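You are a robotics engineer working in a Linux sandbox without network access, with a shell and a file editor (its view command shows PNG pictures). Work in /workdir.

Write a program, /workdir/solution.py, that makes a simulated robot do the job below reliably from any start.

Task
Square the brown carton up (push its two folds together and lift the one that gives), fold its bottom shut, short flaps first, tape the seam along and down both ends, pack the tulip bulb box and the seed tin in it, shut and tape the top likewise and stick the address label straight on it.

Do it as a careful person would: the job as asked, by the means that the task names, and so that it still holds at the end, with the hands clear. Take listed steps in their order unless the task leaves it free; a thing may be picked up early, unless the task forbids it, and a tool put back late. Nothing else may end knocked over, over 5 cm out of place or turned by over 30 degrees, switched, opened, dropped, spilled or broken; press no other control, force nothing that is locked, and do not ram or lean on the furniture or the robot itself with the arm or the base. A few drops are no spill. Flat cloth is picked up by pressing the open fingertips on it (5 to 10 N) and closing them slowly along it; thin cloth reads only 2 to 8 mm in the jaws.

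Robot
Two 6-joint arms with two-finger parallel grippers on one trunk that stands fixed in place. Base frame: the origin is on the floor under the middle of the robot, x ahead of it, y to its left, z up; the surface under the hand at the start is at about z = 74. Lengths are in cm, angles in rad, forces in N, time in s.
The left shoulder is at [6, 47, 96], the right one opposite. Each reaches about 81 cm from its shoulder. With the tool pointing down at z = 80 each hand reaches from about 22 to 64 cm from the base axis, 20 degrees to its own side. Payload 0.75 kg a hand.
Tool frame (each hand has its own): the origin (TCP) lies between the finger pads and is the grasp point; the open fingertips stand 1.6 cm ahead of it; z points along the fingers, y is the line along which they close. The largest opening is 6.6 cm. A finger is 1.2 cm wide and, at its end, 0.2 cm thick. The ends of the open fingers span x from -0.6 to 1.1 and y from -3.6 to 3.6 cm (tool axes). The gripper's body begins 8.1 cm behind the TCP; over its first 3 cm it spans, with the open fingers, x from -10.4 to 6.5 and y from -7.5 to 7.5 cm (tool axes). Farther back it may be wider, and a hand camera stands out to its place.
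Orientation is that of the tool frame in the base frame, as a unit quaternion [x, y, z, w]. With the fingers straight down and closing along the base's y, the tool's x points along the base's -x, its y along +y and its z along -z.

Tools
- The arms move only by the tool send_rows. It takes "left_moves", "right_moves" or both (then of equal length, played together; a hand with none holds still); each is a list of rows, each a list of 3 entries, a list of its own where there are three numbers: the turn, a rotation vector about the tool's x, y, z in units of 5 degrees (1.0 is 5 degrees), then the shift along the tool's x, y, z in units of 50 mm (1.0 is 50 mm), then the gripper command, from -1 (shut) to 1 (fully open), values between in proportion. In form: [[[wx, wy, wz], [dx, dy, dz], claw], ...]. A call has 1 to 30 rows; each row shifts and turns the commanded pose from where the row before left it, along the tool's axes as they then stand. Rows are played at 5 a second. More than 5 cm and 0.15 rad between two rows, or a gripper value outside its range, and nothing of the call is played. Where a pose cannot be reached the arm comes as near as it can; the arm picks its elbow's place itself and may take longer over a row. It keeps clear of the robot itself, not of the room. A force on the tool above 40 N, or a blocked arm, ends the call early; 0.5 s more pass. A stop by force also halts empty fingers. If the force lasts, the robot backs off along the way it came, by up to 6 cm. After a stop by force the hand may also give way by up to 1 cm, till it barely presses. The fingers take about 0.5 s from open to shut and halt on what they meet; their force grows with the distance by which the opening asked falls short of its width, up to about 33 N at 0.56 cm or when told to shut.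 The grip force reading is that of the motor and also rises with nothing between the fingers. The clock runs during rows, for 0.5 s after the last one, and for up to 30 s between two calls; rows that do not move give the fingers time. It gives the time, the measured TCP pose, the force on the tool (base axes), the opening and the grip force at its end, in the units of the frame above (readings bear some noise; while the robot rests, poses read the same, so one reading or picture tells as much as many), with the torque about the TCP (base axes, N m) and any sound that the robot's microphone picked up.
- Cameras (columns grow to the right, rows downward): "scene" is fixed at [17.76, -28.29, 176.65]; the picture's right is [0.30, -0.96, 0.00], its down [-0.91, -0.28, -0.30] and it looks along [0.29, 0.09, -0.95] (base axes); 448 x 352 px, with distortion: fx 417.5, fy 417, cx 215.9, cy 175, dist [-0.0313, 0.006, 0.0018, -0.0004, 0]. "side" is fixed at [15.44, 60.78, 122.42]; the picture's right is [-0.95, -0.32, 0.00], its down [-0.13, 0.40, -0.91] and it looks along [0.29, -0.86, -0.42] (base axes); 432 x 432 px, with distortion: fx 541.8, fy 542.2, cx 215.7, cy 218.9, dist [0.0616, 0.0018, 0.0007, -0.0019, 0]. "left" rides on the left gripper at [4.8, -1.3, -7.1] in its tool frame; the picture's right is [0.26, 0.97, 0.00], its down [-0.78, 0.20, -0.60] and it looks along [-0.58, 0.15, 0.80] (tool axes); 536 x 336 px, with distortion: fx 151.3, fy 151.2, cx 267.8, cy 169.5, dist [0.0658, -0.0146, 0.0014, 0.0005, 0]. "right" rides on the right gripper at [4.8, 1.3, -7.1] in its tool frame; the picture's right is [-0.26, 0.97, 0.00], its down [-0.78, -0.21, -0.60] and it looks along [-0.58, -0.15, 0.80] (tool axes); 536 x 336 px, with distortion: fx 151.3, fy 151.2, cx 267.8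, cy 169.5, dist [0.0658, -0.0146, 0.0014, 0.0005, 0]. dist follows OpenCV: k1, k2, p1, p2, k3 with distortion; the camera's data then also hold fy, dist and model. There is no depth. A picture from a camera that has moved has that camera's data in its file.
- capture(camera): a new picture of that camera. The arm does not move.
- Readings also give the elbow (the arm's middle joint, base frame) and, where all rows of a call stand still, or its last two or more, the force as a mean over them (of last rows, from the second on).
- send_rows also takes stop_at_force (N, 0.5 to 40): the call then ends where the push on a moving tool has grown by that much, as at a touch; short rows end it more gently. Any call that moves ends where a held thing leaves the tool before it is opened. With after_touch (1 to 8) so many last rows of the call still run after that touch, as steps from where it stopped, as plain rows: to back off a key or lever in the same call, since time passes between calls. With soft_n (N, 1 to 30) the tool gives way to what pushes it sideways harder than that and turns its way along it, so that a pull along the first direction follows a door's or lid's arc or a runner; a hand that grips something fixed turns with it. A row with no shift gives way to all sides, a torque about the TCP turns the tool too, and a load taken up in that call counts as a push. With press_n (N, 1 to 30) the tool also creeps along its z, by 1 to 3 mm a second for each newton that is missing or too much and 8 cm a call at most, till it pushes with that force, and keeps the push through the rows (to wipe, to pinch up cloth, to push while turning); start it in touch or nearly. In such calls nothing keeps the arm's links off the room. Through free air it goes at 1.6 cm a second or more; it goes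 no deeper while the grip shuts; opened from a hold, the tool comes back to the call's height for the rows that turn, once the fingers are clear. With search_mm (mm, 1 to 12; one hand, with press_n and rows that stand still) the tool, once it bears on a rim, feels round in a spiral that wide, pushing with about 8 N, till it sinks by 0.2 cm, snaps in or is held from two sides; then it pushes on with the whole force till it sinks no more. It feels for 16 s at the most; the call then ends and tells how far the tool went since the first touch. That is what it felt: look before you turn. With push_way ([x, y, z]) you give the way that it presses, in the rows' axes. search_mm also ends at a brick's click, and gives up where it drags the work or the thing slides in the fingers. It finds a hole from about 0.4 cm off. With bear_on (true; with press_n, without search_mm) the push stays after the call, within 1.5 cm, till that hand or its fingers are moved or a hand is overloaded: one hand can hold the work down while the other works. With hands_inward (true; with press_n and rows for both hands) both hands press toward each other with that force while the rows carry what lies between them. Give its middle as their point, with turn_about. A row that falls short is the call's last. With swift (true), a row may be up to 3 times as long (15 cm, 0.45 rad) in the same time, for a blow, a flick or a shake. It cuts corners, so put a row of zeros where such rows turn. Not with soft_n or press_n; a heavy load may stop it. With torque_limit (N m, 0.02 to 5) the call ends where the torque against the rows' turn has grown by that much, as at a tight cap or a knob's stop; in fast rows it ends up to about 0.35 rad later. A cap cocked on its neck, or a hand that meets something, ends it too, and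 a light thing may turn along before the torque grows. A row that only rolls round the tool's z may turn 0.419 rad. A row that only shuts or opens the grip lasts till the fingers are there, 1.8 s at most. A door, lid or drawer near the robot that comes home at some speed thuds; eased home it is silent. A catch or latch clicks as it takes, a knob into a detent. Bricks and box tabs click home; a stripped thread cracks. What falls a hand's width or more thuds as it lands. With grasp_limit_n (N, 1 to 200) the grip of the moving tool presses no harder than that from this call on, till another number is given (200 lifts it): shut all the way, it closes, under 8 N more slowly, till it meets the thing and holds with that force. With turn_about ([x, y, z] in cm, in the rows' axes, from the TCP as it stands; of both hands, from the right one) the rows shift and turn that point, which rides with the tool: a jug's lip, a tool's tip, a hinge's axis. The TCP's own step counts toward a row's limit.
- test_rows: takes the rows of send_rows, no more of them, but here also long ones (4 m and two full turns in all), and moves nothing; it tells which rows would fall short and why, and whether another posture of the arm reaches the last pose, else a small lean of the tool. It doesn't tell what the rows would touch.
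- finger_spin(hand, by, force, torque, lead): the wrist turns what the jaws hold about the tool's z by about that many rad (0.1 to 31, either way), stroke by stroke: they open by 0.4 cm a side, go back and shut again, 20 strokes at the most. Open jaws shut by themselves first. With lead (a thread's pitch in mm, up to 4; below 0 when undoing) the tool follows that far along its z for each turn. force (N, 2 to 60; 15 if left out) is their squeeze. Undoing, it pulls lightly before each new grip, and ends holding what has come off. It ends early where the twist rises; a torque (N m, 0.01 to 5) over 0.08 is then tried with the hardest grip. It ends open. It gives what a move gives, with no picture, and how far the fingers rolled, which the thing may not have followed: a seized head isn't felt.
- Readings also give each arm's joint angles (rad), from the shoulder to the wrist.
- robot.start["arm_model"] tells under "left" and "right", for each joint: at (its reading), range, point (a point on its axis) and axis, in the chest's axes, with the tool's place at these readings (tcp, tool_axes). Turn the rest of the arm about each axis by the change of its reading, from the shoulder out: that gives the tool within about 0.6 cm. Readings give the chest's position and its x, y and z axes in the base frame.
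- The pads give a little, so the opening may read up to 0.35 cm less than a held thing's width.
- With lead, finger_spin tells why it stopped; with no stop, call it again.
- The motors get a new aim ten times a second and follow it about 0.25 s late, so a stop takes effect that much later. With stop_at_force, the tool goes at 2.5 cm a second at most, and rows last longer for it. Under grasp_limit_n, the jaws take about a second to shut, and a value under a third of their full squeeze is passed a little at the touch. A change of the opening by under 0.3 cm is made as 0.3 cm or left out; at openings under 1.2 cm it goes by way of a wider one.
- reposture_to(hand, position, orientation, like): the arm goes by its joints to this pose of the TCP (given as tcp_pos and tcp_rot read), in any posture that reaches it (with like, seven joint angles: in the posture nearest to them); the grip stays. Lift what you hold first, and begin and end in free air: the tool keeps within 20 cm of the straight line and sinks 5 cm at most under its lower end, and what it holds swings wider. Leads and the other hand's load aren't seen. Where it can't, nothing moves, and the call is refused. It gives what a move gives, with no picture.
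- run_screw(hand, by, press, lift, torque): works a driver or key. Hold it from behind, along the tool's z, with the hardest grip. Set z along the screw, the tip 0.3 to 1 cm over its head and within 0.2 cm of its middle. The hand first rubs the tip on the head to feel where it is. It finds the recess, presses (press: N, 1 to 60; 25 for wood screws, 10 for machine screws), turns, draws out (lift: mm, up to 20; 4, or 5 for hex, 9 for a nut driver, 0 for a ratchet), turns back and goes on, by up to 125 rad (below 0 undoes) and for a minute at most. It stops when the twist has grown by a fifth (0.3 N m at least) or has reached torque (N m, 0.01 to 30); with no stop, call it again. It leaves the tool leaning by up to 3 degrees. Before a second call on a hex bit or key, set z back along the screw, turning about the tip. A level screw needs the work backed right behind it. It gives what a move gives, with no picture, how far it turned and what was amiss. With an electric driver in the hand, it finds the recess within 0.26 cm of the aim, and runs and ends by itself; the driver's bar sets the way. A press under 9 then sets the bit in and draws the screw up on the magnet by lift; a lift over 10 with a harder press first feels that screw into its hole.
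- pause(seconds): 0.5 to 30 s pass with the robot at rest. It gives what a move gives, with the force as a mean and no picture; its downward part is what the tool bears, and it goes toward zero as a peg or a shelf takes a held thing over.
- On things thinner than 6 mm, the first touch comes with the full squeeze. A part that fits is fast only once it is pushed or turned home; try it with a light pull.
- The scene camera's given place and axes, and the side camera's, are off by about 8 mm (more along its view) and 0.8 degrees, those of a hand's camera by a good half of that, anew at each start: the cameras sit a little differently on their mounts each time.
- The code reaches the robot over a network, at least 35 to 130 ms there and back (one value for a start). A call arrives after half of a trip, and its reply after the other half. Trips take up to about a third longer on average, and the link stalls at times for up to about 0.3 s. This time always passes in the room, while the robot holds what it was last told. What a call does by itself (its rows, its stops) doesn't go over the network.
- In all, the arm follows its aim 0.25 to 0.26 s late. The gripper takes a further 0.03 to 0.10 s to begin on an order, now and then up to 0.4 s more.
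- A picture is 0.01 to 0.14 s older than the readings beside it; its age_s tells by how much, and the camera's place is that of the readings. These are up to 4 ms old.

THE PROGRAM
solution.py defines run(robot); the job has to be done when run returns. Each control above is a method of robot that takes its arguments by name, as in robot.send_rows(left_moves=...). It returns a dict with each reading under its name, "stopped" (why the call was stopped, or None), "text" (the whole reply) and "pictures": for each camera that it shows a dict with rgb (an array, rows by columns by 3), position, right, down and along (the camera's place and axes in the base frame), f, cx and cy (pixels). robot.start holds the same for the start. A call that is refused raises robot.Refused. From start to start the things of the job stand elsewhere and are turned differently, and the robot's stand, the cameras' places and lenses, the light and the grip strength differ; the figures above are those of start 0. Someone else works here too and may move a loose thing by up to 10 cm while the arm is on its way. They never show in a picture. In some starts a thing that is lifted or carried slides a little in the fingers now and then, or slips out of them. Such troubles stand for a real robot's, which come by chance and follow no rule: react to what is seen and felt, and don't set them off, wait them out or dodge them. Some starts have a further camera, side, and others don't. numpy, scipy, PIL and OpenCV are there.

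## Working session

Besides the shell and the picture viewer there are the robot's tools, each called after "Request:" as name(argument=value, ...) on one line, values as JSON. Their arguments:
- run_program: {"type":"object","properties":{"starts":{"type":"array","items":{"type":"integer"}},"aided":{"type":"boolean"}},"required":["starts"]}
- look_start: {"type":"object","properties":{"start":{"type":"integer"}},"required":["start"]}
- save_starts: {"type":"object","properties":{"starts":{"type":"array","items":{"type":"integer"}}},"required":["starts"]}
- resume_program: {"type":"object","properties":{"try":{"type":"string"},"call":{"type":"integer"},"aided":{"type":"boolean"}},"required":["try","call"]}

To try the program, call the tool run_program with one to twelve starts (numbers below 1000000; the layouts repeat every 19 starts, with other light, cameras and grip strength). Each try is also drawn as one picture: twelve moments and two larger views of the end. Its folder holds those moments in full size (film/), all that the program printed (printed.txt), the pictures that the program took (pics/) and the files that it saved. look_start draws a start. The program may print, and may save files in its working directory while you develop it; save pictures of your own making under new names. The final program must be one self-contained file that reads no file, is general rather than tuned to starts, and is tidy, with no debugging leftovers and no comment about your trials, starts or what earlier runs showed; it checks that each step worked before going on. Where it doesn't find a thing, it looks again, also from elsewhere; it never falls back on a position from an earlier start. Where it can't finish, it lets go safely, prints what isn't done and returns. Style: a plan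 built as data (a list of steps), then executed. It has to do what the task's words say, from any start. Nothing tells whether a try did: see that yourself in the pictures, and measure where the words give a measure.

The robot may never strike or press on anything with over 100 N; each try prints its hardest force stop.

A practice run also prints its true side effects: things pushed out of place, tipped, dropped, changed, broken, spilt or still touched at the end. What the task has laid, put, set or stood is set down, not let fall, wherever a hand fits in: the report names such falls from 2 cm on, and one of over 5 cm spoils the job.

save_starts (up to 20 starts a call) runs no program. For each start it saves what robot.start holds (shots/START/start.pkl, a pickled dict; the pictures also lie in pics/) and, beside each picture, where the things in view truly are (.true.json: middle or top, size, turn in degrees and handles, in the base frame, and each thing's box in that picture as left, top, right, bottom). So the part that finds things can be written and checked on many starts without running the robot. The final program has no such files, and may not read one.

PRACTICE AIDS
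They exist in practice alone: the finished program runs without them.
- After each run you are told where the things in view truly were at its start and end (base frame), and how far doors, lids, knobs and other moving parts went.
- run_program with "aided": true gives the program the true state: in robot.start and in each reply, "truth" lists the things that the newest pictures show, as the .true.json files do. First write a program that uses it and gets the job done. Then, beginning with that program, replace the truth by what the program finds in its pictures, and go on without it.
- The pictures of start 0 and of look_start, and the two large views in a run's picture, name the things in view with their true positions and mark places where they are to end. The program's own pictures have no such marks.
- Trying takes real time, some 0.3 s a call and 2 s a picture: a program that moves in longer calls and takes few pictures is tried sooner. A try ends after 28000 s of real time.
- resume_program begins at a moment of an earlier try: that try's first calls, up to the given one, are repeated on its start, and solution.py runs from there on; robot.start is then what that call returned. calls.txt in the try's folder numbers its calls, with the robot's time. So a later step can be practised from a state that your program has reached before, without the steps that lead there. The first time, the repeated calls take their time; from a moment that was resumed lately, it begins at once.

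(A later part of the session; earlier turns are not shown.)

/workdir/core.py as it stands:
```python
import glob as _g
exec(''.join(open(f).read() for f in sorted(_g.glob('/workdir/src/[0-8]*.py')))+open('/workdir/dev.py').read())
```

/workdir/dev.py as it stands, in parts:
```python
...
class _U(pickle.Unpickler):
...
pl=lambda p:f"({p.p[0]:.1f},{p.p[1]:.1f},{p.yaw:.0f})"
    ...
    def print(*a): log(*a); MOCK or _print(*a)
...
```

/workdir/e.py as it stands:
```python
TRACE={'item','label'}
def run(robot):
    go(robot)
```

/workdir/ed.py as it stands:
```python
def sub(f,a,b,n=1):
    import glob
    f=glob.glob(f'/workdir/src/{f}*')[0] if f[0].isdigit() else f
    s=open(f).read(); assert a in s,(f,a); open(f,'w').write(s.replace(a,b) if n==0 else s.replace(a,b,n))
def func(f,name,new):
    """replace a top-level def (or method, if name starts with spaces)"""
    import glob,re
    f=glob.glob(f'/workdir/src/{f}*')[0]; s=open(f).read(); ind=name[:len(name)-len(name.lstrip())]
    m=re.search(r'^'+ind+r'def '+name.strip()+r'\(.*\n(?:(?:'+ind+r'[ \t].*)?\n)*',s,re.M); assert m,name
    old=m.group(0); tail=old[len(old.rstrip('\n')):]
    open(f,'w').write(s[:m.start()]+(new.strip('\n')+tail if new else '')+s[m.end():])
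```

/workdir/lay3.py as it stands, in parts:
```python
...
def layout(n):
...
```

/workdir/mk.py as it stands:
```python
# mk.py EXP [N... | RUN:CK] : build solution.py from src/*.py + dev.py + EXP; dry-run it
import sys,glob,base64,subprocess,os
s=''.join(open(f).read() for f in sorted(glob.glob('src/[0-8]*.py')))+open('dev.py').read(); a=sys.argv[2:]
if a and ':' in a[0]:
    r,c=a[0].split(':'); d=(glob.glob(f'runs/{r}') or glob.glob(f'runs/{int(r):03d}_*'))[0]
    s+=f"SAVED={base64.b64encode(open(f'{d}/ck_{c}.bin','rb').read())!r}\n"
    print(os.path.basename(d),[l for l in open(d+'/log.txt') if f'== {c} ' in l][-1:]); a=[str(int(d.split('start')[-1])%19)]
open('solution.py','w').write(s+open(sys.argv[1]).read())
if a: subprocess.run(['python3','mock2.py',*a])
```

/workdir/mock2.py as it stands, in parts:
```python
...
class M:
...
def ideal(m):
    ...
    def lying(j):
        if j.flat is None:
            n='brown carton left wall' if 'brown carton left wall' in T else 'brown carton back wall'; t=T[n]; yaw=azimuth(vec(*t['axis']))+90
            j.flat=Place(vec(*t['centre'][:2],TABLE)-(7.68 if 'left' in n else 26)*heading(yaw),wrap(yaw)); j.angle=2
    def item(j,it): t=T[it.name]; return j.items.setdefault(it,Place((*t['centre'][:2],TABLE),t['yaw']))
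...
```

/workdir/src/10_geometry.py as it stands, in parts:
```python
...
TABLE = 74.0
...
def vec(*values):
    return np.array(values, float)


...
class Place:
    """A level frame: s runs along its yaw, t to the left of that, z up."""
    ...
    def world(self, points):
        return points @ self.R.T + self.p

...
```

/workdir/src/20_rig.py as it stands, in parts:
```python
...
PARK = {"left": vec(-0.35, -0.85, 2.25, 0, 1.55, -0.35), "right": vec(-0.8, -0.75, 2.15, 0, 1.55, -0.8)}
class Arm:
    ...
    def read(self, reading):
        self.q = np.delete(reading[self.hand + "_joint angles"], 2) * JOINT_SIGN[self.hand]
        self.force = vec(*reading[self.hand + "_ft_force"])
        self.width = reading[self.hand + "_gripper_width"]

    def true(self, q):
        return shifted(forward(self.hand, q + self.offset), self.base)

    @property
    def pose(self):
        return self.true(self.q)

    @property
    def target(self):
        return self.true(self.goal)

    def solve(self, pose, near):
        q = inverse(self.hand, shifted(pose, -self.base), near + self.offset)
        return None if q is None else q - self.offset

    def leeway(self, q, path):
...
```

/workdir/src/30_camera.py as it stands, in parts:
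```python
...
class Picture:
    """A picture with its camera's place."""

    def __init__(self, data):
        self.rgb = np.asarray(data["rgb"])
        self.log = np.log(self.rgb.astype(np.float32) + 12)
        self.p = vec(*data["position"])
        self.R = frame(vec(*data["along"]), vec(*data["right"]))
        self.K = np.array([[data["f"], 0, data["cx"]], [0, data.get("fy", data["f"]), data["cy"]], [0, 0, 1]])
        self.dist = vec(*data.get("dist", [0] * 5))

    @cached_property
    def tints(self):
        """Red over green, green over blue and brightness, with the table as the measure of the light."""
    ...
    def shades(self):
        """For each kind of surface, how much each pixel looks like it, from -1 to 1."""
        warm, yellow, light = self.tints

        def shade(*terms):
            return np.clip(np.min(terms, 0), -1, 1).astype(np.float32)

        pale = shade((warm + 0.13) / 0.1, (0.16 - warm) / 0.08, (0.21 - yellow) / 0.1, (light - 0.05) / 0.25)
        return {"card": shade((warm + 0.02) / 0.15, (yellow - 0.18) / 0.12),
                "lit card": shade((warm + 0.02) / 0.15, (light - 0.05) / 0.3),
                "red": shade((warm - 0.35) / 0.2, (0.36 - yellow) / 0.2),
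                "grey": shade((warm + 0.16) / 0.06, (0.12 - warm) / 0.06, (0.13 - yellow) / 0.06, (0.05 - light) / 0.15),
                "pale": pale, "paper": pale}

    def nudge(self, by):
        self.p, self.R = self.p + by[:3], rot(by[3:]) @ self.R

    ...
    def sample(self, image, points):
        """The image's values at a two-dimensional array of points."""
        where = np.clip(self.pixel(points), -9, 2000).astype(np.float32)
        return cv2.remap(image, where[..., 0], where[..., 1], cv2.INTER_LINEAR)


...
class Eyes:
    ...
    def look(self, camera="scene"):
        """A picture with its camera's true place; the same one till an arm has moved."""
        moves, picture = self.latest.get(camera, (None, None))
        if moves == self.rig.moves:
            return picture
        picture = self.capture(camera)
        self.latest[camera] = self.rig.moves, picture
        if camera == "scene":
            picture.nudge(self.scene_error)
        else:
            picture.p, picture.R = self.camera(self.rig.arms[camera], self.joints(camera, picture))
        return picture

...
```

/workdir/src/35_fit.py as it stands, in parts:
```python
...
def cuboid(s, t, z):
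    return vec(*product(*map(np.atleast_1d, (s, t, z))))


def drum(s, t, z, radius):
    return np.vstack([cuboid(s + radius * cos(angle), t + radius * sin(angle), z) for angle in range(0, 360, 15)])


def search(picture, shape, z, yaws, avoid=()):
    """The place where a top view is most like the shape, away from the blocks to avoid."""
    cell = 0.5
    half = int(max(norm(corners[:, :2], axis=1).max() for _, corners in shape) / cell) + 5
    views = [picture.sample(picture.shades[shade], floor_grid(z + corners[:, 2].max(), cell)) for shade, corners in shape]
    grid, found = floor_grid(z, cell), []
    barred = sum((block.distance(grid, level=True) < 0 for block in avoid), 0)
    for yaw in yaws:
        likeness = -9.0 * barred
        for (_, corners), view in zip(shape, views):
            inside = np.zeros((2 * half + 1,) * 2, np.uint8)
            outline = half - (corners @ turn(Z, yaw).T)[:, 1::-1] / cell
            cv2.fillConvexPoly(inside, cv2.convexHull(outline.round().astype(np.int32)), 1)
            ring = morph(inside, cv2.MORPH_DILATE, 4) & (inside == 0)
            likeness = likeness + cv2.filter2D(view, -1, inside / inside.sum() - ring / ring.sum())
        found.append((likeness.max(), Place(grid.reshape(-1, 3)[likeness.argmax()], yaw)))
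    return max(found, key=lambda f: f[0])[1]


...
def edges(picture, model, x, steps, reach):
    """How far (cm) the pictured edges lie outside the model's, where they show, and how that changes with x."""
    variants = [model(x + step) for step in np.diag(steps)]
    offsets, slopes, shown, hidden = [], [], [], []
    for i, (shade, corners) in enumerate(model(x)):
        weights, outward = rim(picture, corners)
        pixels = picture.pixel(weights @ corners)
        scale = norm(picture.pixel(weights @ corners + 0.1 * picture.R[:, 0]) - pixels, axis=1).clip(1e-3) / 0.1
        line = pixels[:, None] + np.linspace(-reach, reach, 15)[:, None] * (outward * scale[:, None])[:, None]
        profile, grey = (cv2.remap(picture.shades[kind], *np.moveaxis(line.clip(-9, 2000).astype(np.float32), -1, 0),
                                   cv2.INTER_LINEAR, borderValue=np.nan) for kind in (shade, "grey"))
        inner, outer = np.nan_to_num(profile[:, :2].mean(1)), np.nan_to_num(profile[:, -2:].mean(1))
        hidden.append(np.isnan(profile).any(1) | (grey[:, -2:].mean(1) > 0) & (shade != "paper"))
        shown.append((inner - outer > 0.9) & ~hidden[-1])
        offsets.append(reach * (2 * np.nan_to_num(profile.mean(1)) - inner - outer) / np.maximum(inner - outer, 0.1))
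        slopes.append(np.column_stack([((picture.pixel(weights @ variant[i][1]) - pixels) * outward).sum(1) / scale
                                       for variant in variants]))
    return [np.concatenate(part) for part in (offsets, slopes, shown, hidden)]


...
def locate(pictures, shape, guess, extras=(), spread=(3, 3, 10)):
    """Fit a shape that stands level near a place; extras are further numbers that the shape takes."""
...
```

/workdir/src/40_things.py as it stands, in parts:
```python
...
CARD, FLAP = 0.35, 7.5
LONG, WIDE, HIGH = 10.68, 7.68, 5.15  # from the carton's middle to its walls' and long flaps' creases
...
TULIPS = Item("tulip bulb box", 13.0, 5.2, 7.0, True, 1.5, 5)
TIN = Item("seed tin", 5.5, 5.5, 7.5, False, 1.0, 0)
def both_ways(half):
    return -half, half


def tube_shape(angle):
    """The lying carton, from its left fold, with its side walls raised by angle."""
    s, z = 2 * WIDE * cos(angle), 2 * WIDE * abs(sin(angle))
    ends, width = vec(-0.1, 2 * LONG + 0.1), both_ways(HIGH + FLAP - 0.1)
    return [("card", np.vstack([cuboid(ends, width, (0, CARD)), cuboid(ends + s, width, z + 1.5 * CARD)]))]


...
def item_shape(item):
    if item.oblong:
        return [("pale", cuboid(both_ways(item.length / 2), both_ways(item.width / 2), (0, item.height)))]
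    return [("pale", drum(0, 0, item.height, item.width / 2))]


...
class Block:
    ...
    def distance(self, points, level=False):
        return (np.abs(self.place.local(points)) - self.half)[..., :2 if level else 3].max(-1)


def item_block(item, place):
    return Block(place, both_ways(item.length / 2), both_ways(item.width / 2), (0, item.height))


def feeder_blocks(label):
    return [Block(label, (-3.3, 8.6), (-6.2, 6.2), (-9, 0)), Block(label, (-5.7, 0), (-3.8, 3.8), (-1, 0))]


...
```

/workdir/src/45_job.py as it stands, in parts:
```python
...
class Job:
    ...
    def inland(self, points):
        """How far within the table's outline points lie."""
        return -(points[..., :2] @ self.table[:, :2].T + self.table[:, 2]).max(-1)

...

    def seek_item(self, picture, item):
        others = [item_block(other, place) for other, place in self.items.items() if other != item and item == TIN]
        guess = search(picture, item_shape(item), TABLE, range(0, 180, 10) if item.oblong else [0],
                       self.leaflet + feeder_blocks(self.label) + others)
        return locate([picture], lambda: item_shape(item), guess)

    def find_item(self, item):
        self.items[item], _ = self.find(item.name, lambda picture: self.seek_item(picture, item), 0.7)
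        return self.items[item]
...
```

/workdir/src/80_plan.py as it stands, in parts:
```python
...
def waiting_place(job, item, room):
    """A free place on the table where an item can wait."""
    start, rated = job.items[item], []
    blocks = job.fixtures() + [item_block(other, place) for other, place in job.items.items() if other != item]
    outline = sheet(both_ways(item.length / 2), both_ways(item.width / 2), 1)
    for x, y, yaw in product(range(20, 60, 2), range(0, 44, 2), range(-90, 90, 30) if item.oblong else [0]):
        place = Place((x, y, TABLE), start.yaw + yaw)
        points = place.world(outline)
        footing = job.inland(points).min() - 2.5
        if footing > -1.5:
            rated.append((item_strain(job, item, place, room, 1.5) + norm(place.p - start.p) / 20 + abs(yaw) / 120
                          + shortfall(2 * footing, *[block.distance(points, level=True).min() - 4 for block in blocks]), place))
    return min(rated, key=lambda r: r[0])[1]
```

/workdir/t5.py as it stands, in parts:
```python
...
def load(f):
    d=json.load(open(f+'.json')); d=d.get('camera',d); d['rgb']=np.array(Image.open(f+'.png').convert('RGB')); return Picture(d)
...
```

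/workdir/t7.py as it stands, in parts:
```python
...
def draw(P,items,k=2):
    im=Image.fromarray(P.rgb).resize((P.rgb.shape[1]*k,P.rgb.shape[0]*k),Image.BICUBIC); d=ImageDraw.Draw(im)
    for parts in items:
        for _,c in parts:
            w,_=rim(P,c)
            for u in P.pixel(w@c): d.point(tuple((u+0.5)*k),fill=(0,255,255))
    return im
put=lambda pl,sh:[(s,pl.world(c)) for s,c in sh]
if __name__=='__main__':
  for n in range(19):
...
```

```bash
cd /workdir && cut -c1-210 runs/081_start4/log.txt | sed 's/brown carton//' | head -70; echo; cut -c1-200 runs/081_start0/log.txt | head -75
```

```text
## 0 calibrate the arms
   misfit [ 5.  1.  2.  2. 13.  8.  2.  2.  1.  1.  2.  3.  2.  3.  4.  1.]
== 1 call 56 t 84
## 1 find the things
   see label (55.6,16.8,1)  m=0.89 #57 err [ 0.5 -0.4] -1
   see tape gun (39.3,-52.0,24)  m=0.73 #57
   see lying carton (35.4,1.1,-97) [44.6] m=0.84 #57 |  front err [-2.8 -0.1] -0.8
   see tulip bulb box (34.9,11.1,150)  m=1.00 #57 err [ 0.6 -0.3] -0
   see seed tin (30.9,23.0,-0)  m=1.00 #57 err [ 0.5 -0. ] 39
   places {'flat': '(35.4,1.1,-97)', 'on flaps': '(38.7,-12.0,-61)', 'upright': '(37.4,-5.3,-67)'} from (35.4,1.1,-97) leaflet [('(76.1,-28.6,90)', array([26.,  9.,  2.]))]
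== 2 call 57 t 84
## 2 stand the tulip bulb box out of the way
   see tulip bulb box (34.9,11.1,150)  m=1.00 #57 err [ 0.6 -0.3] -0
   see tulip bulb box (34.8,11.3,149)  m=1.00 #65 err [ 0.5 -0.1] -1
 l tip [34.9 11.1 79.2] err [-0.09  0.21 -0.06] [ 0.4 -0.2 -0.4] F [-1.  1.  2.] w 5.08
    item [34.4, 11.5, 77.5] -30.0 0 None
 l tip [42.  30.  79.2] err [-0.05 -0.09 -0.  ] [-0.4  0.1 -0.2] F [ 1. -1.  0.] w 5.06
    item [41.3, 30.2, 77.6] -30.0 1 None
   see tulip bulb box (42.2,29.9,150)  m=0.95 #79 err [ 0.9 -0.3] 0
== 3 call 79 t 123
## 3 stand the seed tin out of the way
   see seed tin (30.9,22.9,-0)  m=1.00 #79 err [ 0.5 -0.1] 39
   see seed tin (31.0,23.0,-0)  m=1.00 #87 err [0.6 0. ] 39
 l tip [30.9 22.9 79.7] err [-0.04  0.05 -0.06] [ 0.1 -0.2 -0.1] F [2. 0. 5.] w 5.42
    item [30.4, 23.0, 77.7] 141.0 0 None
 l tip [56.  34.  79.7] err [-0.05 -0.17 -0.05] [ 0.1  0.  -0.3] F [ 2. -0.  0.] w 5.4
    item [55.3, 34.5, 77.9] 141.0 0 None
   see seed tin (56.2,34.1,0)  m=1.00 #100 err [ 0.7 -0.5] 39
== 4 call 100 t 150
## 4 slide the flat carton to where there is room
   see lying carton (35.5,1.2,-97) [44.] m=0.84 #100 | 
== 5 call 100 t 150
## 5 push the folds together and lift one
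   see lying carton (35.5,1.2,-97) [44.] m=0.84 #100 | 
== 6 call 100 t 150
## 6 square the carton up
   see lying carton (35.5,1.2,-97) [44.] m=0.84 #100 | 
   see lying carton (35.5,1.1,-97) [44.1] m=0.84 #118 | 
Trouble with 'square the carton up': the carton is not square
   see lying carton (35.5,1.2,-97) [44.1] m=0.84 #122 | 
   see lying carton (35.5,1.1,-97) [44.1] m=0.84 #143 | 
Trouble with 'square the carton up': the carton is not square
GAVE UP at 6

## 0 calibrate the arms
   misfit [2. 1. 1. 3. 1. 1. 1. 3. 5. 4. 1. 1. 2. 1. 1. 5.]
== 1 call 56 t 82
## 1 find the things
   see label (60.4,-0.6,0)  m=0.98 #57 err [0.3 0.5] 0
   see tape gun (41.4,-61.3,-6)  m=0.72 #57
   see lying carton (41.5,-11.6,-94) [31.8] m=0.77 #57 |  front err [-2.3  0.3] 0.9
   see tulip bulb box (40.2,0.4,1)  m=0.98 #57 err [0.2 0.4] 0
   see seed tin (44.1,11.6,-0)  m=1.00 #57 err [0.  0.2] -33
   places {'flat': '(40.0,-10.0,-94)', 'on flaps': '(38.7,-12.0,-61)', 'upright': '(37.4,-5.3,-67)'} from (41.5,-11.6,-94) leaflet [('(76.5,-37.5,90)', array([24.,  8.,  2.]))]
== 2 call 57 t 82
## 2 stand the tulip bulb box out of the way
   see tulip bulb box (40.2,0.4,1)  m=0.98 #57 err [0.2 0.4] 0
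   see tulip bulb box (40.2,0.4,1)  m=1.00 #65 err [0.2 0.4] 0
 l tip [40.2  0.4 79.2] err [ 0.06  0.21 -0.2 ] [ 0.1 -0.  -0.4] F [ 2. -3.  5.] w 5.07
    item [40.0, 0.3, 77.5] 1.0 0 None
 l tip [48.  22.  79.2] err [ 0.26 -0.24  0.24] [-0.5 -0.5  0.4] F [1. 0. 1.] w 5.07
    item [48.1, 21.4, 77.8] 2.0 1 None
   see tulip bulb box (48.2,21.8,1)  m=0.88 #79 err [0.2 0.4] -1
== 3 call 79 t 121
## 3 stand the seed tin out of the way
   see seed tin (67.0,-52.2,-0)  m=0.38 #79 err [ 22.9 -63.6] -33
   see seed tin (44.1,11.7,-0)  m=1.00 #85 err [0.  0.3] -33
   see seed tin (44.2,11.7,-0)  m=1.00 #93 err [0.1 0.3] -33
 l tip [44.1 11.7 79.7] err [ 0.02 -0.12  0.03] [-0.4 -0.1 -0.2] F [ 2. -2.  6.] w 5.38
    item [44.0, 11.3, 77.7] -57.0 0 None
  [ 97 ['stopped in row 5 (left hand): the held thing left the tool; the commanded pose is now the measured one'] ]
Trouble with 'stand the seed tin out of the way': stopped in row 5 (left hand): the held thing left the tool; the commanded pose is now the measured one
   see seed tin (67.0,-52.2,-0)  m=0.38 #102 err [ 22.6 -63.3] -38
   see seed tin (44.4,11.3,-0)  m=1.00 #108 err [-0.   0.2] -38
   see seed tin (44.6,11.4,-0)  m=1.00 #116 err [0.2 0.3] -38
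 l tip [44.4 11.3 79.7] err [ 0.41 -0.14  0.34] [-0.3 -0.9  0.2] F [-3.  3.  4.] w 5.34
    item [44.4, 11.1, 77.7] -52.0 0 None
 l tip [48.  14.  79.7] err [0.14 0.08 0.3 ] [ 0.  -0.6  0.1] F [-0.  0.  4.] w 5.34
    item [47.7, 13.9, 77.8] -52.0 0 None
   see seed tin (67.0,-52.2,-0)  m=0.38 #131 err [ 19.3 -66.1] -38
   see seed tin (47.7,14.2,-0)  m=1.00 #137 err [-0.   0.3] -38
== 4 call 137 t 195
## 4 slide the flat carton to where there is room
   see lying carton (41.6,-11.6,-94) [31.1] m=0.77 #138 | 
   see lying carton (41.2,-10.5,-95) [30.5] m=0.83 #152 | 
== 5 call 152 t 215
## 5 push the folds together and lift one
   see lying carton (41.2,-10.5,-95) [30.5] m=0.83 #152 | 
== 6 call 152 t 215
## 6 square the carton up
   see lying carton (41.2,-10.5,-95) [30.5] m=0.83 #152 | 
   see lying carton (41.2,-10.4,-95) [30.4] m=0.84 #170 | 
Trouble with 'square the carton up': the carton is not square
   see lying carton (41.2,-10.4,-95) [30.3] m=0.84 #174 | 
   see lying carton (41.2,-10.4,-95) [30.4] m=0.84 #193 | 
Trouble with 'square the carton up': the carton is not square
GAVE UP at 6
```

```bash
cd /workdir && cat t5.py; ls runs/081_start4/pics | head -50 | tr '\n' ' '; cat > t13.py <<'E'
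from t7 import *
from t5 import load
import glob,sys
def getjob(run,ck):
    import io,zlib,pickle
    class U(pickle.Unpickler):
        def persistent_load(s,n): return globals()[n]
    return U(io.BytesIO(zlib.decompress(open(f'runs/{run}/ck_{ck}.bin','rb').read()))).load()
def scenes(run):
    j=getjob(run,1); out=[]
    for f in sorted(glob.glob(f'runs/{run}/pics/*scene.png')):
        P=load(f); P.nudge(j.eyes.scene_error); P.name=f.split('/')[-1]; out.append(P)
    return out
def sheet_of(ims,cols):
    w,h=ims[0].size; M=Image.new('RGB',(w*cols,h*((len(ims)+cols-1)//cols)))
    for i,t in enumerate(ims): M.paste(t,(w*(i%cols),h*(i//cols)))
    M.save('v/a.png')
if __name__=='__main__':
    ims=[]
    for run in ('081_start4','081_start0'):
        P=scenes(run)[3]; print(P.name)
        for a,sp in ((2,1),(28,12)):
            g=search(P,tube_shape(a),TABLE,range(-135,-39,5)); p,x,m=locate([P],tube_shape,g,[a],(3,3,10,sp)); print(pl(g),pl(p),x,m); ims.append(draw(P,[put(p,tube_shape(*x))],2).crop((200,150,800,650)))
    sheet_of(ims,2)
E
python3 t13.py
```

```text
from core import *
import json
from PIL import Image
def load(f):
    d=json.load(open(f+'.json')); d=d.get('camera',d); d['rgb']=np.array(Image.open(f+'.png').convert('RGB')); return Picture(d)
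if __name__=='__main__':
    print(open('runs/079_start4/pics/591_scene.json').read()[:600])
    P=load('runs/079_start4/pics/591_scene'); box=Place((35,-6.6,84.5),-61)
    t,z=np.meshgrid(np.arange(-10,10,.05),np.arange(3,-14,-.05)); pts=box.world(np.stack([0*t-10.85,t,z],-1))
    Image.fromarray(P.sample(P.rgb,pts)).save('v/a.png')
000_left.json 000_left.png 000_right.json 000_right.png 000_scene.json 000_scene.png 000_side.json 000_side.png 006_scene.json 006_scene.png 009_left.json 009_left.png 013_left.json 013_left.png 016_left.json 016_left.png 020_left.json 020_left.png 023_left.json 023_left.png 027_left.json 027_left.png 030_left.json 030_left.png 034_left.json 034_left.png 037_scene.json 037_scene.png 040_right.json 040_right.png 044_right.json 044_right.png 048_right.json 048_right.png 051_right.json 051_right.png 055_right.json 055_right.png 058_right.json 058_right.png 062_right.json 062_right.png 065_right.json 065_right.png 068_scene.json 068_scene.png 078_left.json 078_left.png 081_left.json 081_left.png Traceback (most recent call last):
  File "/workdir/t13.py", line 21, in <module>
    P=scenes(run)[3]; print(P.name)
      ~~~~~~^^^^^
  File "/workdir/t13.py", line 12, in scenes
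    P=load(f); P.nudge(j.eyes.scene_error); P.name=f.split('/')[-1]; out.append(P)
  File "/workdir/t5.py", line 5, in load
    d=json.load(open(f+'.json')); d=d.get('camera',d); d['rgb']=np.array(Image.open(f+'.png').convert('RGB')); return Picture(d)
                ~~~~^^^^^^^^^^^
FileNotFoundError: [Errno 2] No such file or directory: 'runs/081_start4/pics/000_scene.png.json'
```

View /workdir/v/a.png

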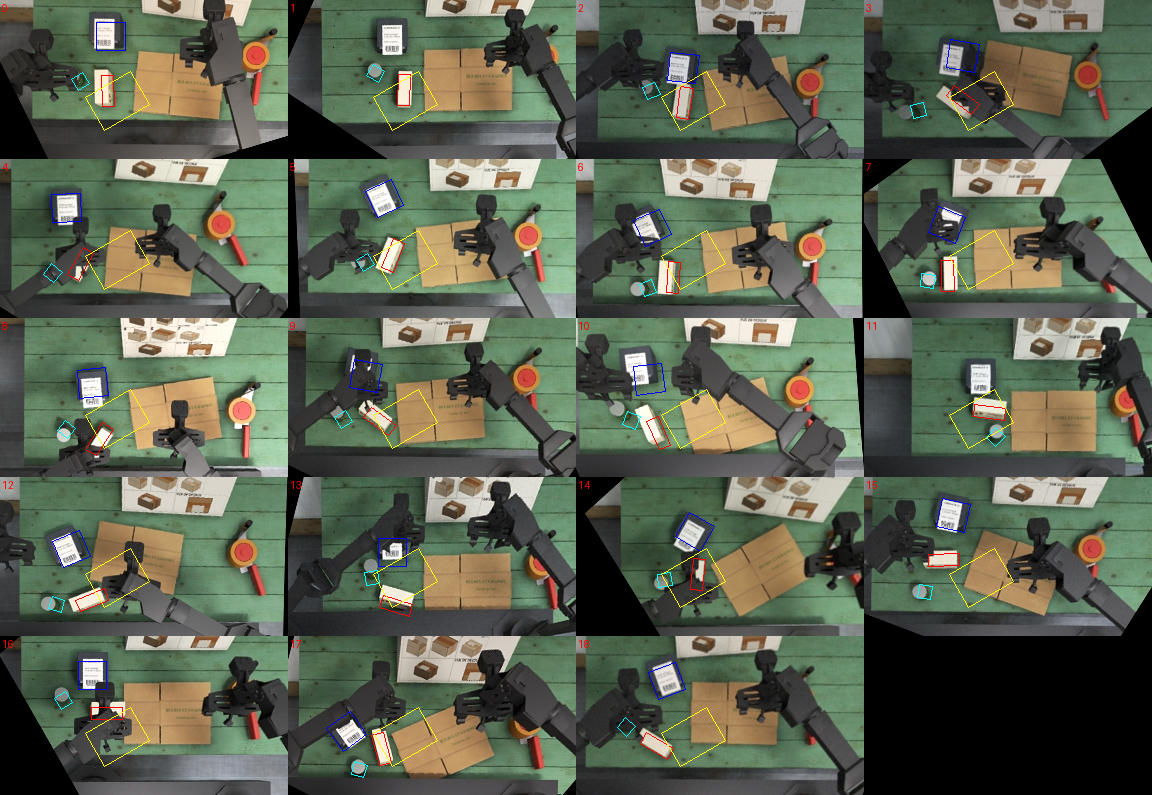

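```bash
cd /workdir && sed -i 's/P=load(f);/P=load(f[:-4]);/' t13.py && python3 t13.py && python3 -c "
from PIL import Image; im=Image.open('v/a.png'); im.resize((900,750),Image.LANCZOS).save('v/a.png')"
```

```text
068_scene.png
(37.5,1.5,-95) (38.1,1.1,-96) [1.52] 0.6900584795321637
(36.0,2.0,-95) (35.4,1.1,-97) [44.61] 0.8421052631578947
068_scene.png
(44.5,-11.0,-95) (44.1,-11.4,-94) [3.44] 0.7314285714285714
(41.0,-12.0,-90) (41.5,-11.6,-94) [31.12] 0.7596899224806202
```

View /workdir/v/a.png

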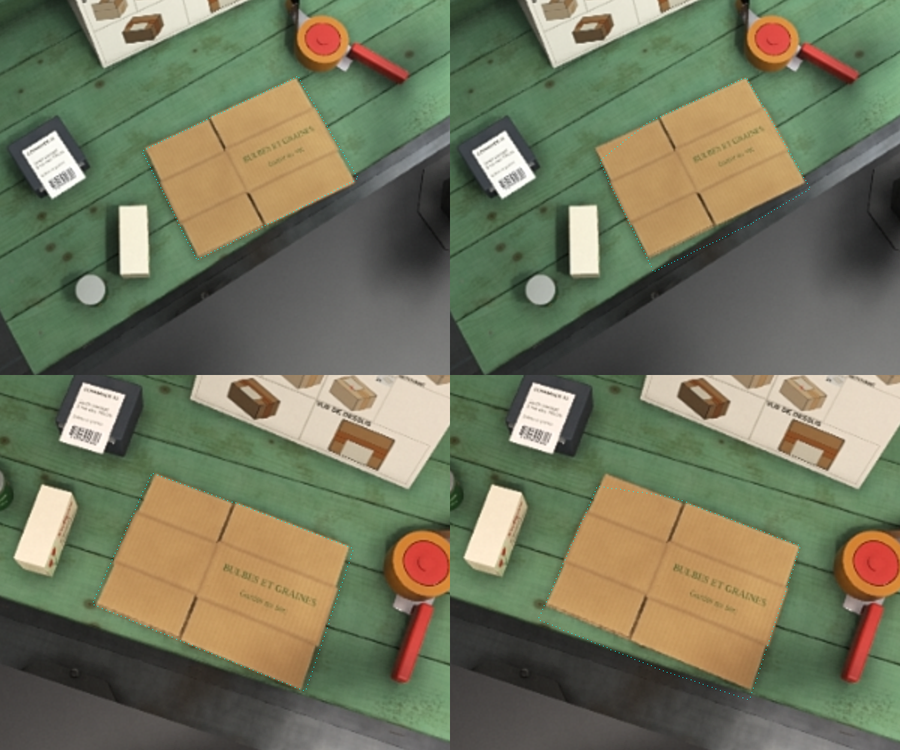

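```bash
cd /workdir && cat > t14.py <<'E'
from t13 import *
for run,L in (('081_start4',Place((38.1,1.1,74),-96.3)),('081_start0',Place((44.1,-11.4,74),-94.5))):
    P=scenes(run)[3]
    s,t=np.meshgrid(np.arange(-2,39,.05),np.arange(-15,15,.05),indexing='ij'); im=P.sample(P.shades['card'],L.world(np.stack([s,t,0*s+0.5],-1)))
    f=lambda v:(v.clip(-.8,.8)/.8+1).sum()/2*.05
    print('left ',[round(float(2-f(im[:80,int((tt+15)*20)])),2) for tt in (-12,-9,-6,-4,0,4,6,9,12)])
    print('right',[round(float(35+f(im[740:,int((tt+15)*20)])),2) for tt in (-12,-9,-6,-4,0,4,6,9,12)])
    print('near ',[round(float(-11-f(im[int((ss+2)*20),:80])),2) for ss in (2,8,13,18,24,30,35)])
    print('far  ',[round(float(11+f(im[int((ss+2)*20),520:])),2) for ss in (2,8,13,18,24,30,35)])
E
python3 t14.py
```

```text
left  [0.3, 0.29, 0.3, -0.12, -0.03, 0.01, 0.43, 0.43, 0.55]
right [36.29, 36.15, 36.22, 36.64, 36.72, 36.75, 36.43, 36.44, 36.52]
near  [-12.64, -12.7, -12.83, -13.09, -13.09, -13.03, -13.01]
far   [12.92, 12.8, 12.77, 12.96, 12.9, 12.82, 12.76]
left  [0.49, 0.48, 0.47, 0.08, 0.07, 0.07, 0.44, 0.4, 0.46]
right [36.22, 36.33, 36.36, 36.7, 36.68, 36.63, 36.28, 36.23, 36.19]
near  [-12.6, -12.6, -12.58, -12.74, -12.55, -12.55, -12.56]
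far   [12.81, 12.84, 12.87, 13.22, 13.23, 13.31, 13.23]
```

```bash
cd /workdir && python3 - <<'E'
from ed import *
sub('40','vec(-0.1, 2 * LONG + 0.1), both_ways(HIGH + FLAP - 0.1)','vec(0.22, 2 * LONG - 0.22), both_ways(HIGH + FLAP + 0.1)')
sub('30','''    """A picture with its camera's place."""

''','''    """A picture with its camera's place."""

    covered = True  # whether the grey arms may hide something in it

''')
sub('30','''            picture.nudge(self.scene_error)
''','''            picture.nudge(self.scene_error)
            picture.covered = not all(arm.parked for arm in self.rig.arms.values())
''')
sub('20','''    def solve(self, pose, near):''','''    @property
    def parked(self):
        return np.abs(self.goal - PARK[self.hand]).max() < 0.05

    def solve(self, pose, near):''')
sub('35','''(grey[:, -2:].mean(1) > 0) & (shade != "paper"))''','''(grey[:, -2:].mean(1) > 0) & (picture.covered and shade != "paper"))''')
func('45','    seek_item','''
    def seek_item(self, picture, item):
        others = [item_block(other, place) for other, place in self.items.items() if other != item and item == TIN]
        guesses = [search(picture, item_shape(item), TABLE, range(0, 180, 10) if item.oblong else [0],
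                          self.leaflet + feeder_blocks(self.label) + others)]
        guesses += [self.items[item]] if item in self.items else []
        return max((locate([picture], lambda: item_shape(item), guess) for guess in guesses), key=lambda found: found[2])
''')
E
cat > t14.py <<'E'
from t13 import *
for run in ('081_start4','081_start0'):
    S=scenes(run); P=S[3]; P.covered=False
    for a,sp in ((2,1),(28,12),(55,15),(85,15)):
        g=search(P,tube_shape(a),TABLE,range(-135,-39,5)); p,x,m=locate([P],tube_shape,g,[a],(3,3,10,sp)); print(pl(g),pl(p),x,round(m,2))
print([p.name for p in S]); j=getjob('081_start0',3); P=S[4]; P.covered=False
sheet_of([Image.fromarray(P.rgb),Image.fromarray(S[-1].rgb)],2)
E
python3 t14.py
```

```text
(37.5,1.5,-95) (38.3,1.2,-97) [2.03] 0.99
(36.0,2.0,-95) (38.3,1.2,-97) [2.3] 0.98
(35.0,2.5,-95) (33.9,1.6,-96) [69.14] 0.39
(33.5,-7.0,-95) (32.9,-6.8,-97) [84.27] 0.42
(44.5,-11.5,-95) (44.2,-11.4,-94) [1.85] 0.99
(42.5,-12.0,-95) (44.2,-11.4,-94) [1.86] 0.99
(39.0,-14.5,-90) (42.0,-11.3,-94) [24.67] 0.57
(38.5,-22.0,-95) (37.8,-22.0,-94) [84.43] 0.41
['000_scene.png', '006_scene.png', '037_scene.png', '068_scene.png', '094_scene.png', '120_scene.png', '153_scene.png', '160_scene.png', '175_scene.png', '196_scene.png', '200_scene.png', '221_scene.png']
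```

View /workdir/v/a.png

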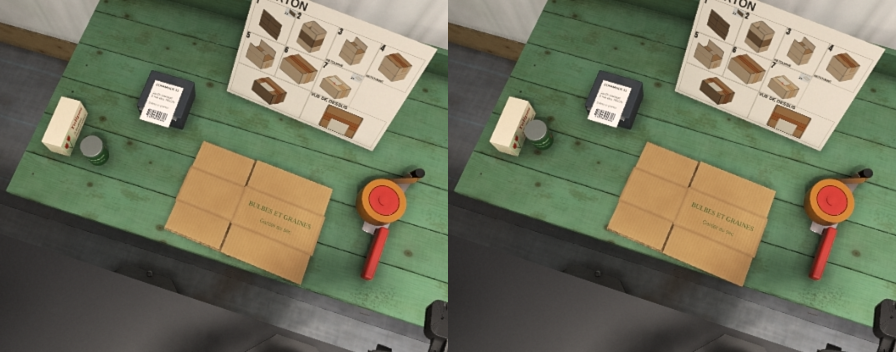

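```bash
cd /workdir && cat > t14.py <<'E'
from t13 import *
o=[]
for n in range(19):
    s,T,L=layout(n); P=Picture(s['pictures']['scene']); c=vec(*T['seed tin']['centre'][:2],81.5); pts=(c+cuboid(np.linspace(-1,1,5),np.linspace(-1,1,5),0))[None]
    o.append([n]+[round(float(np.median(P.sample(t.astype('f'),pts))),2) for t in P.tints])
print(o)
for run in ('081_start0','081_start4'):
  P=scenes(run)[4]; c=vec(*{'081_start0':(44.1,11.6),'081_start4':(30.9,23)}[run],81.5); pts=(c+cuboid(np.linspace(-1,1,5),np.linspace(-1,1,5),0))[None]; print([round(float(np.median(P.sample(t.astype('f'),pts))),2) for t in P.tints])
E
python3 t14.py
```

```text
[[0, 0.02, 0.01, -0.54], [1, -0.02, 0.03, 0.41], [2, -0.03, 0.03, 0.32], [3, -0.08, 0.08, 0.12], [4, 0.0, -0.01, -0.43], [5, -0.02, 0.03, -0.43], [6, -0.02, 0.04, 0.45], [7, -0.01, 0.01, 0.73], [8, -0.03, 0.04, 0.57], [9, -0.12, 0.18, -0.19], [10, -0.32, 0.44, -0.51], [11, -0.03, 0.03, 0.63], [12, -0.03, 0.04, 0.45], [13, -0.04, 0.05, 0.46], [14, -0.05, 0.05, 0.42], [15, -0.04, 0.03, 0.54], [16, -0.03, 0.02, 0.33], [17, -0.02, 0.03, 0.68], [18, 0.01, -0.0, -0.88]]
[-0.03, 0.03, 0.19]
[-0.02, 0.02, 0.5]
```

```bash
cd /workdir && python3 - <<'E'
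from ed import *
sub('30','''        pale = shade((warm + 0.13) / 0.1, (0.16 - warm) / 0.08, (0.21 - yellow) / 0.1, (light - 0.05) / 0.25)
''','''        colourless = shade((warm + 0.13) / 0.1, (0.16 - warm) / 0.08, (0.21 - yellow) / 0.1)
        pale = shade(colourless, (light - 0.05) / 0.25)
''')
sub('30','''"pale": pale, "paper": pale}''','''"metal": shade(colourless, (light + 0.12) / 0.2), "pale": pale, "paper": pale}''')
sub('40','[("pale", drum(0, 0, item.height','[("metal", drum(0, 0, item.height')
sub('35','''def search(picture, shape, z, yaws, avoid=()):
    """The place where a top view is most like the shape, away from the blocks to avoid."""''','''def search(picture, shape, z, yaws, barred=lambda points: False):
    """The place where a top view is most like the shape."""''')
sub('35','''    barred = sum((block.distance(grid, level=True) < 0 for block in avoid), 0)
''','''    penalty = 9.0 * barred(grid)
''')
sub('35','likeness = -9.0 * barred','likeness = -penalty')
func('45','    seek_item','''
    def seek_item(self, picture, item):
        near = [(block, 7) for block in self.leaflet] + [(block, 1) for block in feeder_blocks(self.label)]
        near += [(item_block(TULIPS, self.items[TULIPS]), 1)] if item == TIN else []

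        def barred(points):
            return np.any([self.inland(points) < -1, *[block.distance(points, level=True) < by for block, by in near]], 0)

        guesses = [search(picture, item_shape(item), TABLE, range(0, 180, 10) if item.oblong else [0], barred)]
        guesses += [self.items[item]] if item in self.items else []
        return max((locate([picture], lambda: item_shape(item), guess) for guess in guesses), key=lambda found: found[2])
''')
sub('80','*[block.distance(points, level=True).min() - 4 for block in blocks]), place))','*[2 * block.distance(points, level=True).min() - 8 for block in blocks]), place))')
E
python3 mk.py e.py 0 4 | cut -c1-400
```

```text
0 calls 403 rows 3060 8s {'10.return_gun r jump room': -0.45, '16.return_gun r jump room': -0.45}
4 calls 377 rows 2863 8s {'7.stand_carton r stand': 0.4, '11.go r gun': 0.3}
```

Request:
run_program(starts=[0,13], aided=true)

```text
start 0: the program ran to its end; ended at 282 s after 173 calls; force stops 1, the hardest at 45 N; side effects: none; picture: runs/082_start0/film.png
truly, at the start (base frame, cm): brown carton middle [43.0, -22.6, 74.2], turned -95.0 degrees; tulip bulb box middle [40.0, 0.0, 77.5], turned 1.0 degrees; brown carton inside top [38.6, -22.2, 81.8], turned -95.0 degrees; seed tin middle [44.1, 11.4, 77.7], turned -57.0 degrees; address label middle [60.1, -1.1, 81.5], turned -90.0 degrees; brown carton back wall middle [41.8, -37.5, 75.1], turned to 178.0 degrees (shut 90.0, open 0.0); brown carton back bottom flap middle [32.9, -36.8, 75.1], turned to 0.0 degrees (shut 90.0, open 0.0); brown carton back top flap middle [50.7, -38.2, 75.1], turned to 0.0 degrees (shut 90.0, open 0.0); brown carton left bottom flap middle [34.8, -18.9, 74.8], turned to 0.0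 degrees (shut 90.0, open 0.0); label feeder middle [62.7, -1.1, 77.7], turned -90.0 degrees; brown carton front bottom flap middle [34.2, -21.8, 74.2], turned to 0.0 degrees (shut 90.0, open 0.0); brown carton left wall middle [43.3, -19.6, 74.8], turned to 2.0 degrees (shut 90.0, open 0.0); brown carton front top flap middle [51.9, -23.3, 74.2], turned to 0.0 degrees (shut 90.0, open 0.0); brown carton left top flap middle [51.7, -20.3, 74.8], turned to 0.0 degrees (shut 90.0, open 0.0); red tape gun middle [49.5, -60.9, 76.9], turned -7.0 degrees
truly, at the end (base frame, cm): brown carton middle [40.3, -5.2, 74.2], turned -94.0 degrees; tulip bulb box middle [48.3, 21.6, 77.5], turned 1.0 degrees; brown carton inside top [35.8, -4.9, 81.8], turned -94.0 degrees; seed tin middle [45.5, 12.1, 77.7], turned -55.0 degrees; address label middle [60.1, -1.1, 81.5], turned -90.0 degrees
truly, parts that move: brown carton back wall turns from 90 (shut) to 0 (open) degrees: 178 at the start, 102.2 to 178 on the way, 149.1 at the end; brown carton back bottom flap turns from 90 (shut) to 0 (open) degrees: 0 at the start, 0 to 0 on the way, 0 at the end; brown carton back top flap turns from 90 (shut) to 0 (open) degrees: 0 at the start, 0 to 0 on the way, 0 at the end; brown carton left bottom flap turns from 90 (shut) to 0 (open) degrees: 0 at the start, 0 to 0 on the way, 0 at the end; brown carton front bottom flap turns from 90 (shut) to 0 (open) degrees: 0 at the start, 0 to 0.1 on the way, 0 at the end; brown carton left wall turns from 90 (shut) to 0 (open) degrees: 2 at the start, 2 to 77.8 on the way, 30.9 at the end; brown carton front top flap turns from 90 (shut) to 0 (open) degrees: 0 at the start, 0 to 0.3 on the way, 0.3 at the end; brown carton left top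 flap turns from 90 (shut) to 0 (open) degrees: 0 at the start, 0 to 0 on the way, 0 at the end
Trouble with 'square the carton up': the carton is not square
Trouble with 'square the carton up': stopped in row 2 (left hand): the force on the tool passed its limit at 45 N (the readings are from after the stop); the commanded pose is now the measured one
GAVE UP at 6

start 13: the program ran to its end; ended at 317 s after 186 calls; force stops 2, the hardest at 55 N; side effects: none; picture: runs/082_start13/film.png
truly, at the start (base frame, cm): brown carton middle [30.0, -22.0, 74.2], turned -90.0 degrees; tulip bulb box middle [24.3, -0.1, 77.5], turned -107.0 degrees; brown carton inside top [25.5, -22.0, 81.8], turned -90.0 degrees; seed tin middle [35.9, 10.0, 77.7], turned -171.0 degrees; address label middle [44.0, 1.5, 81.5], turned -90.0 degrees; label feeder middle [46.6, 1.5, 77.7], turned -90.0 degrees; brown carton left top flap middle [38.5, -19.0, 74.8], turned to 0.0 degrees (shut 90.0, open 0.0); brown carton left wall middle [30.0, -19.0, 74.8], turned to 2.0 degrees (shut 90.0, open 0.0); brown carton front top flap middle [38.9, -22.0, 74.2], turned to 0.0 degrees (shut 90.0, open 0.0); brown carton left bottom flap middle [21.5, -19.0, 74.8], turned to 0.0 degrees (shut 90.0, open 0.0); brown carton back wall middle [30.0, -37.0, 75.1], turned to 178.0 degrees (shut 90.0, open 0.0); brown carton front bottom flap middle [21.1, -22.0, 74.2], turned to 0.0 degrees (shut 90.0, open 0.0); brown carton back top flap middle [38.9, -37.0, 75.1], turned to 0.0 degrees (shut 90.0, open 0.0); brown carton back bottom flap middle [21.1, -37.0, 75.1], turned to 0.0 degrees (shut 90.0, open 0.0); brown carton right wall middle [30.0, -40.0, 74.4],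 turned to 2.0 degrees (shut 90.0, open 0.0); brown carton right top flap middle [38.5, -40.0, 74.4], turned to -0.0 degrees (shut 90.0, open 0.0)
truly, at the end (base frame, cm): brown carton middle [38.7, -34.5, 74.2], turned -70.0 degrees; tulip bulb box middle [47.8, 19.6, 77.5], turned -106.0 degrees; brown carton inside top [34.5, -36.0, 81.8], turned -70.0 degrees; seed tin middle [38.0, 25.9, 77.7], turned -171.0 degrees; address label middle [44.0, 1.5, 81.5], turned -90.0 degrees; brown carton back bottom flap middle [30.4, -37.8, 89.5], turned to 0.0 degrees (shut 90.0, open 0.0); brown carton right bottom flap middle [34.4, -47.6, 81.8], turned to 0.0 degrees (shut 90.0, open 0.0); red tape gun middle [33.9, -60.1, 76.9], turned 10.0 degrees; brown carton back wall middle [38.8, -34.8, 89.5], turned to 91.3 degrees (shut 90.0, open 0.0); brown carton right wall middle [42.4, -44.7, 81.9], turned to 88.7 degrees (shut 90.0, open 0.0); brown carton front bottom flap middle [30.3, -37.5, 74.2], turned to 0.1 degrees (shut 90.0, open 0.0); brown carton left bottom flap middle [27.1, -27.5, 81.9], turned to 0.0 degrees (shut 90.0, open 0.0); brown carton back top flap middle [47.1, -31.8, 89.5], turned to 0.0 degrees (shut 90.0, open 0.0)
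truly, parts that move: brown carton left top flap turns from 90 (shut) to 0 (open) degrees: 0 at the start, 0 to 0 on the way, 0 at the end; brown carton left wall turns from 90 (shut) to 0 (open) degrees: 2 at the start, 2 to 135 on the way, 88.9 at the end; brown carton front top flap turns from 90 (shut) to 0 (open) degrees: 0 at the start, 0 to 0.2 on the way, 0.1 at the end; brown carton left bottom flap turns from 90 (shut) to 0 (open) degrees: 0 at the start, 0 to 0 on the way, 0 at the end; brown carton back wall turns from 90 (shut) to 0 (open) degrees: 178 at the start, 45 to 178 on the way, 91.3 at the end; brown carton front bottom flap turns from 90 (shut) to 0 (open) degrees: 0 at the start, 0 to 0.1 on the way, 0.1 at the end; brown carton back top flap turns from 90 (shut) to 0 (open) degrees: 0 at the start, 0 to 0 on the way, 0 at the end; brown carton back bottom flap turns from 90 (shut) to 0 (open) degrees: 0 at the start, 0 to 0 on the way, 0 at the end
Trouble with 'slide the flat carton to where there is room': the flat carton did not come along
Trouble with 'square the carton up': stopped in row 15 (right hand): the force on the tool passed its limit at 46 N (the readings are from after the stop); the commanded pose is now the measured one
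Trouble with 'square the carton up': stopped in row 15 (right hand): the force on the tool passed its limit at 55 N (the readings are from after the stop); the commanded pose is now the measured one
GAVE UP at 6
```

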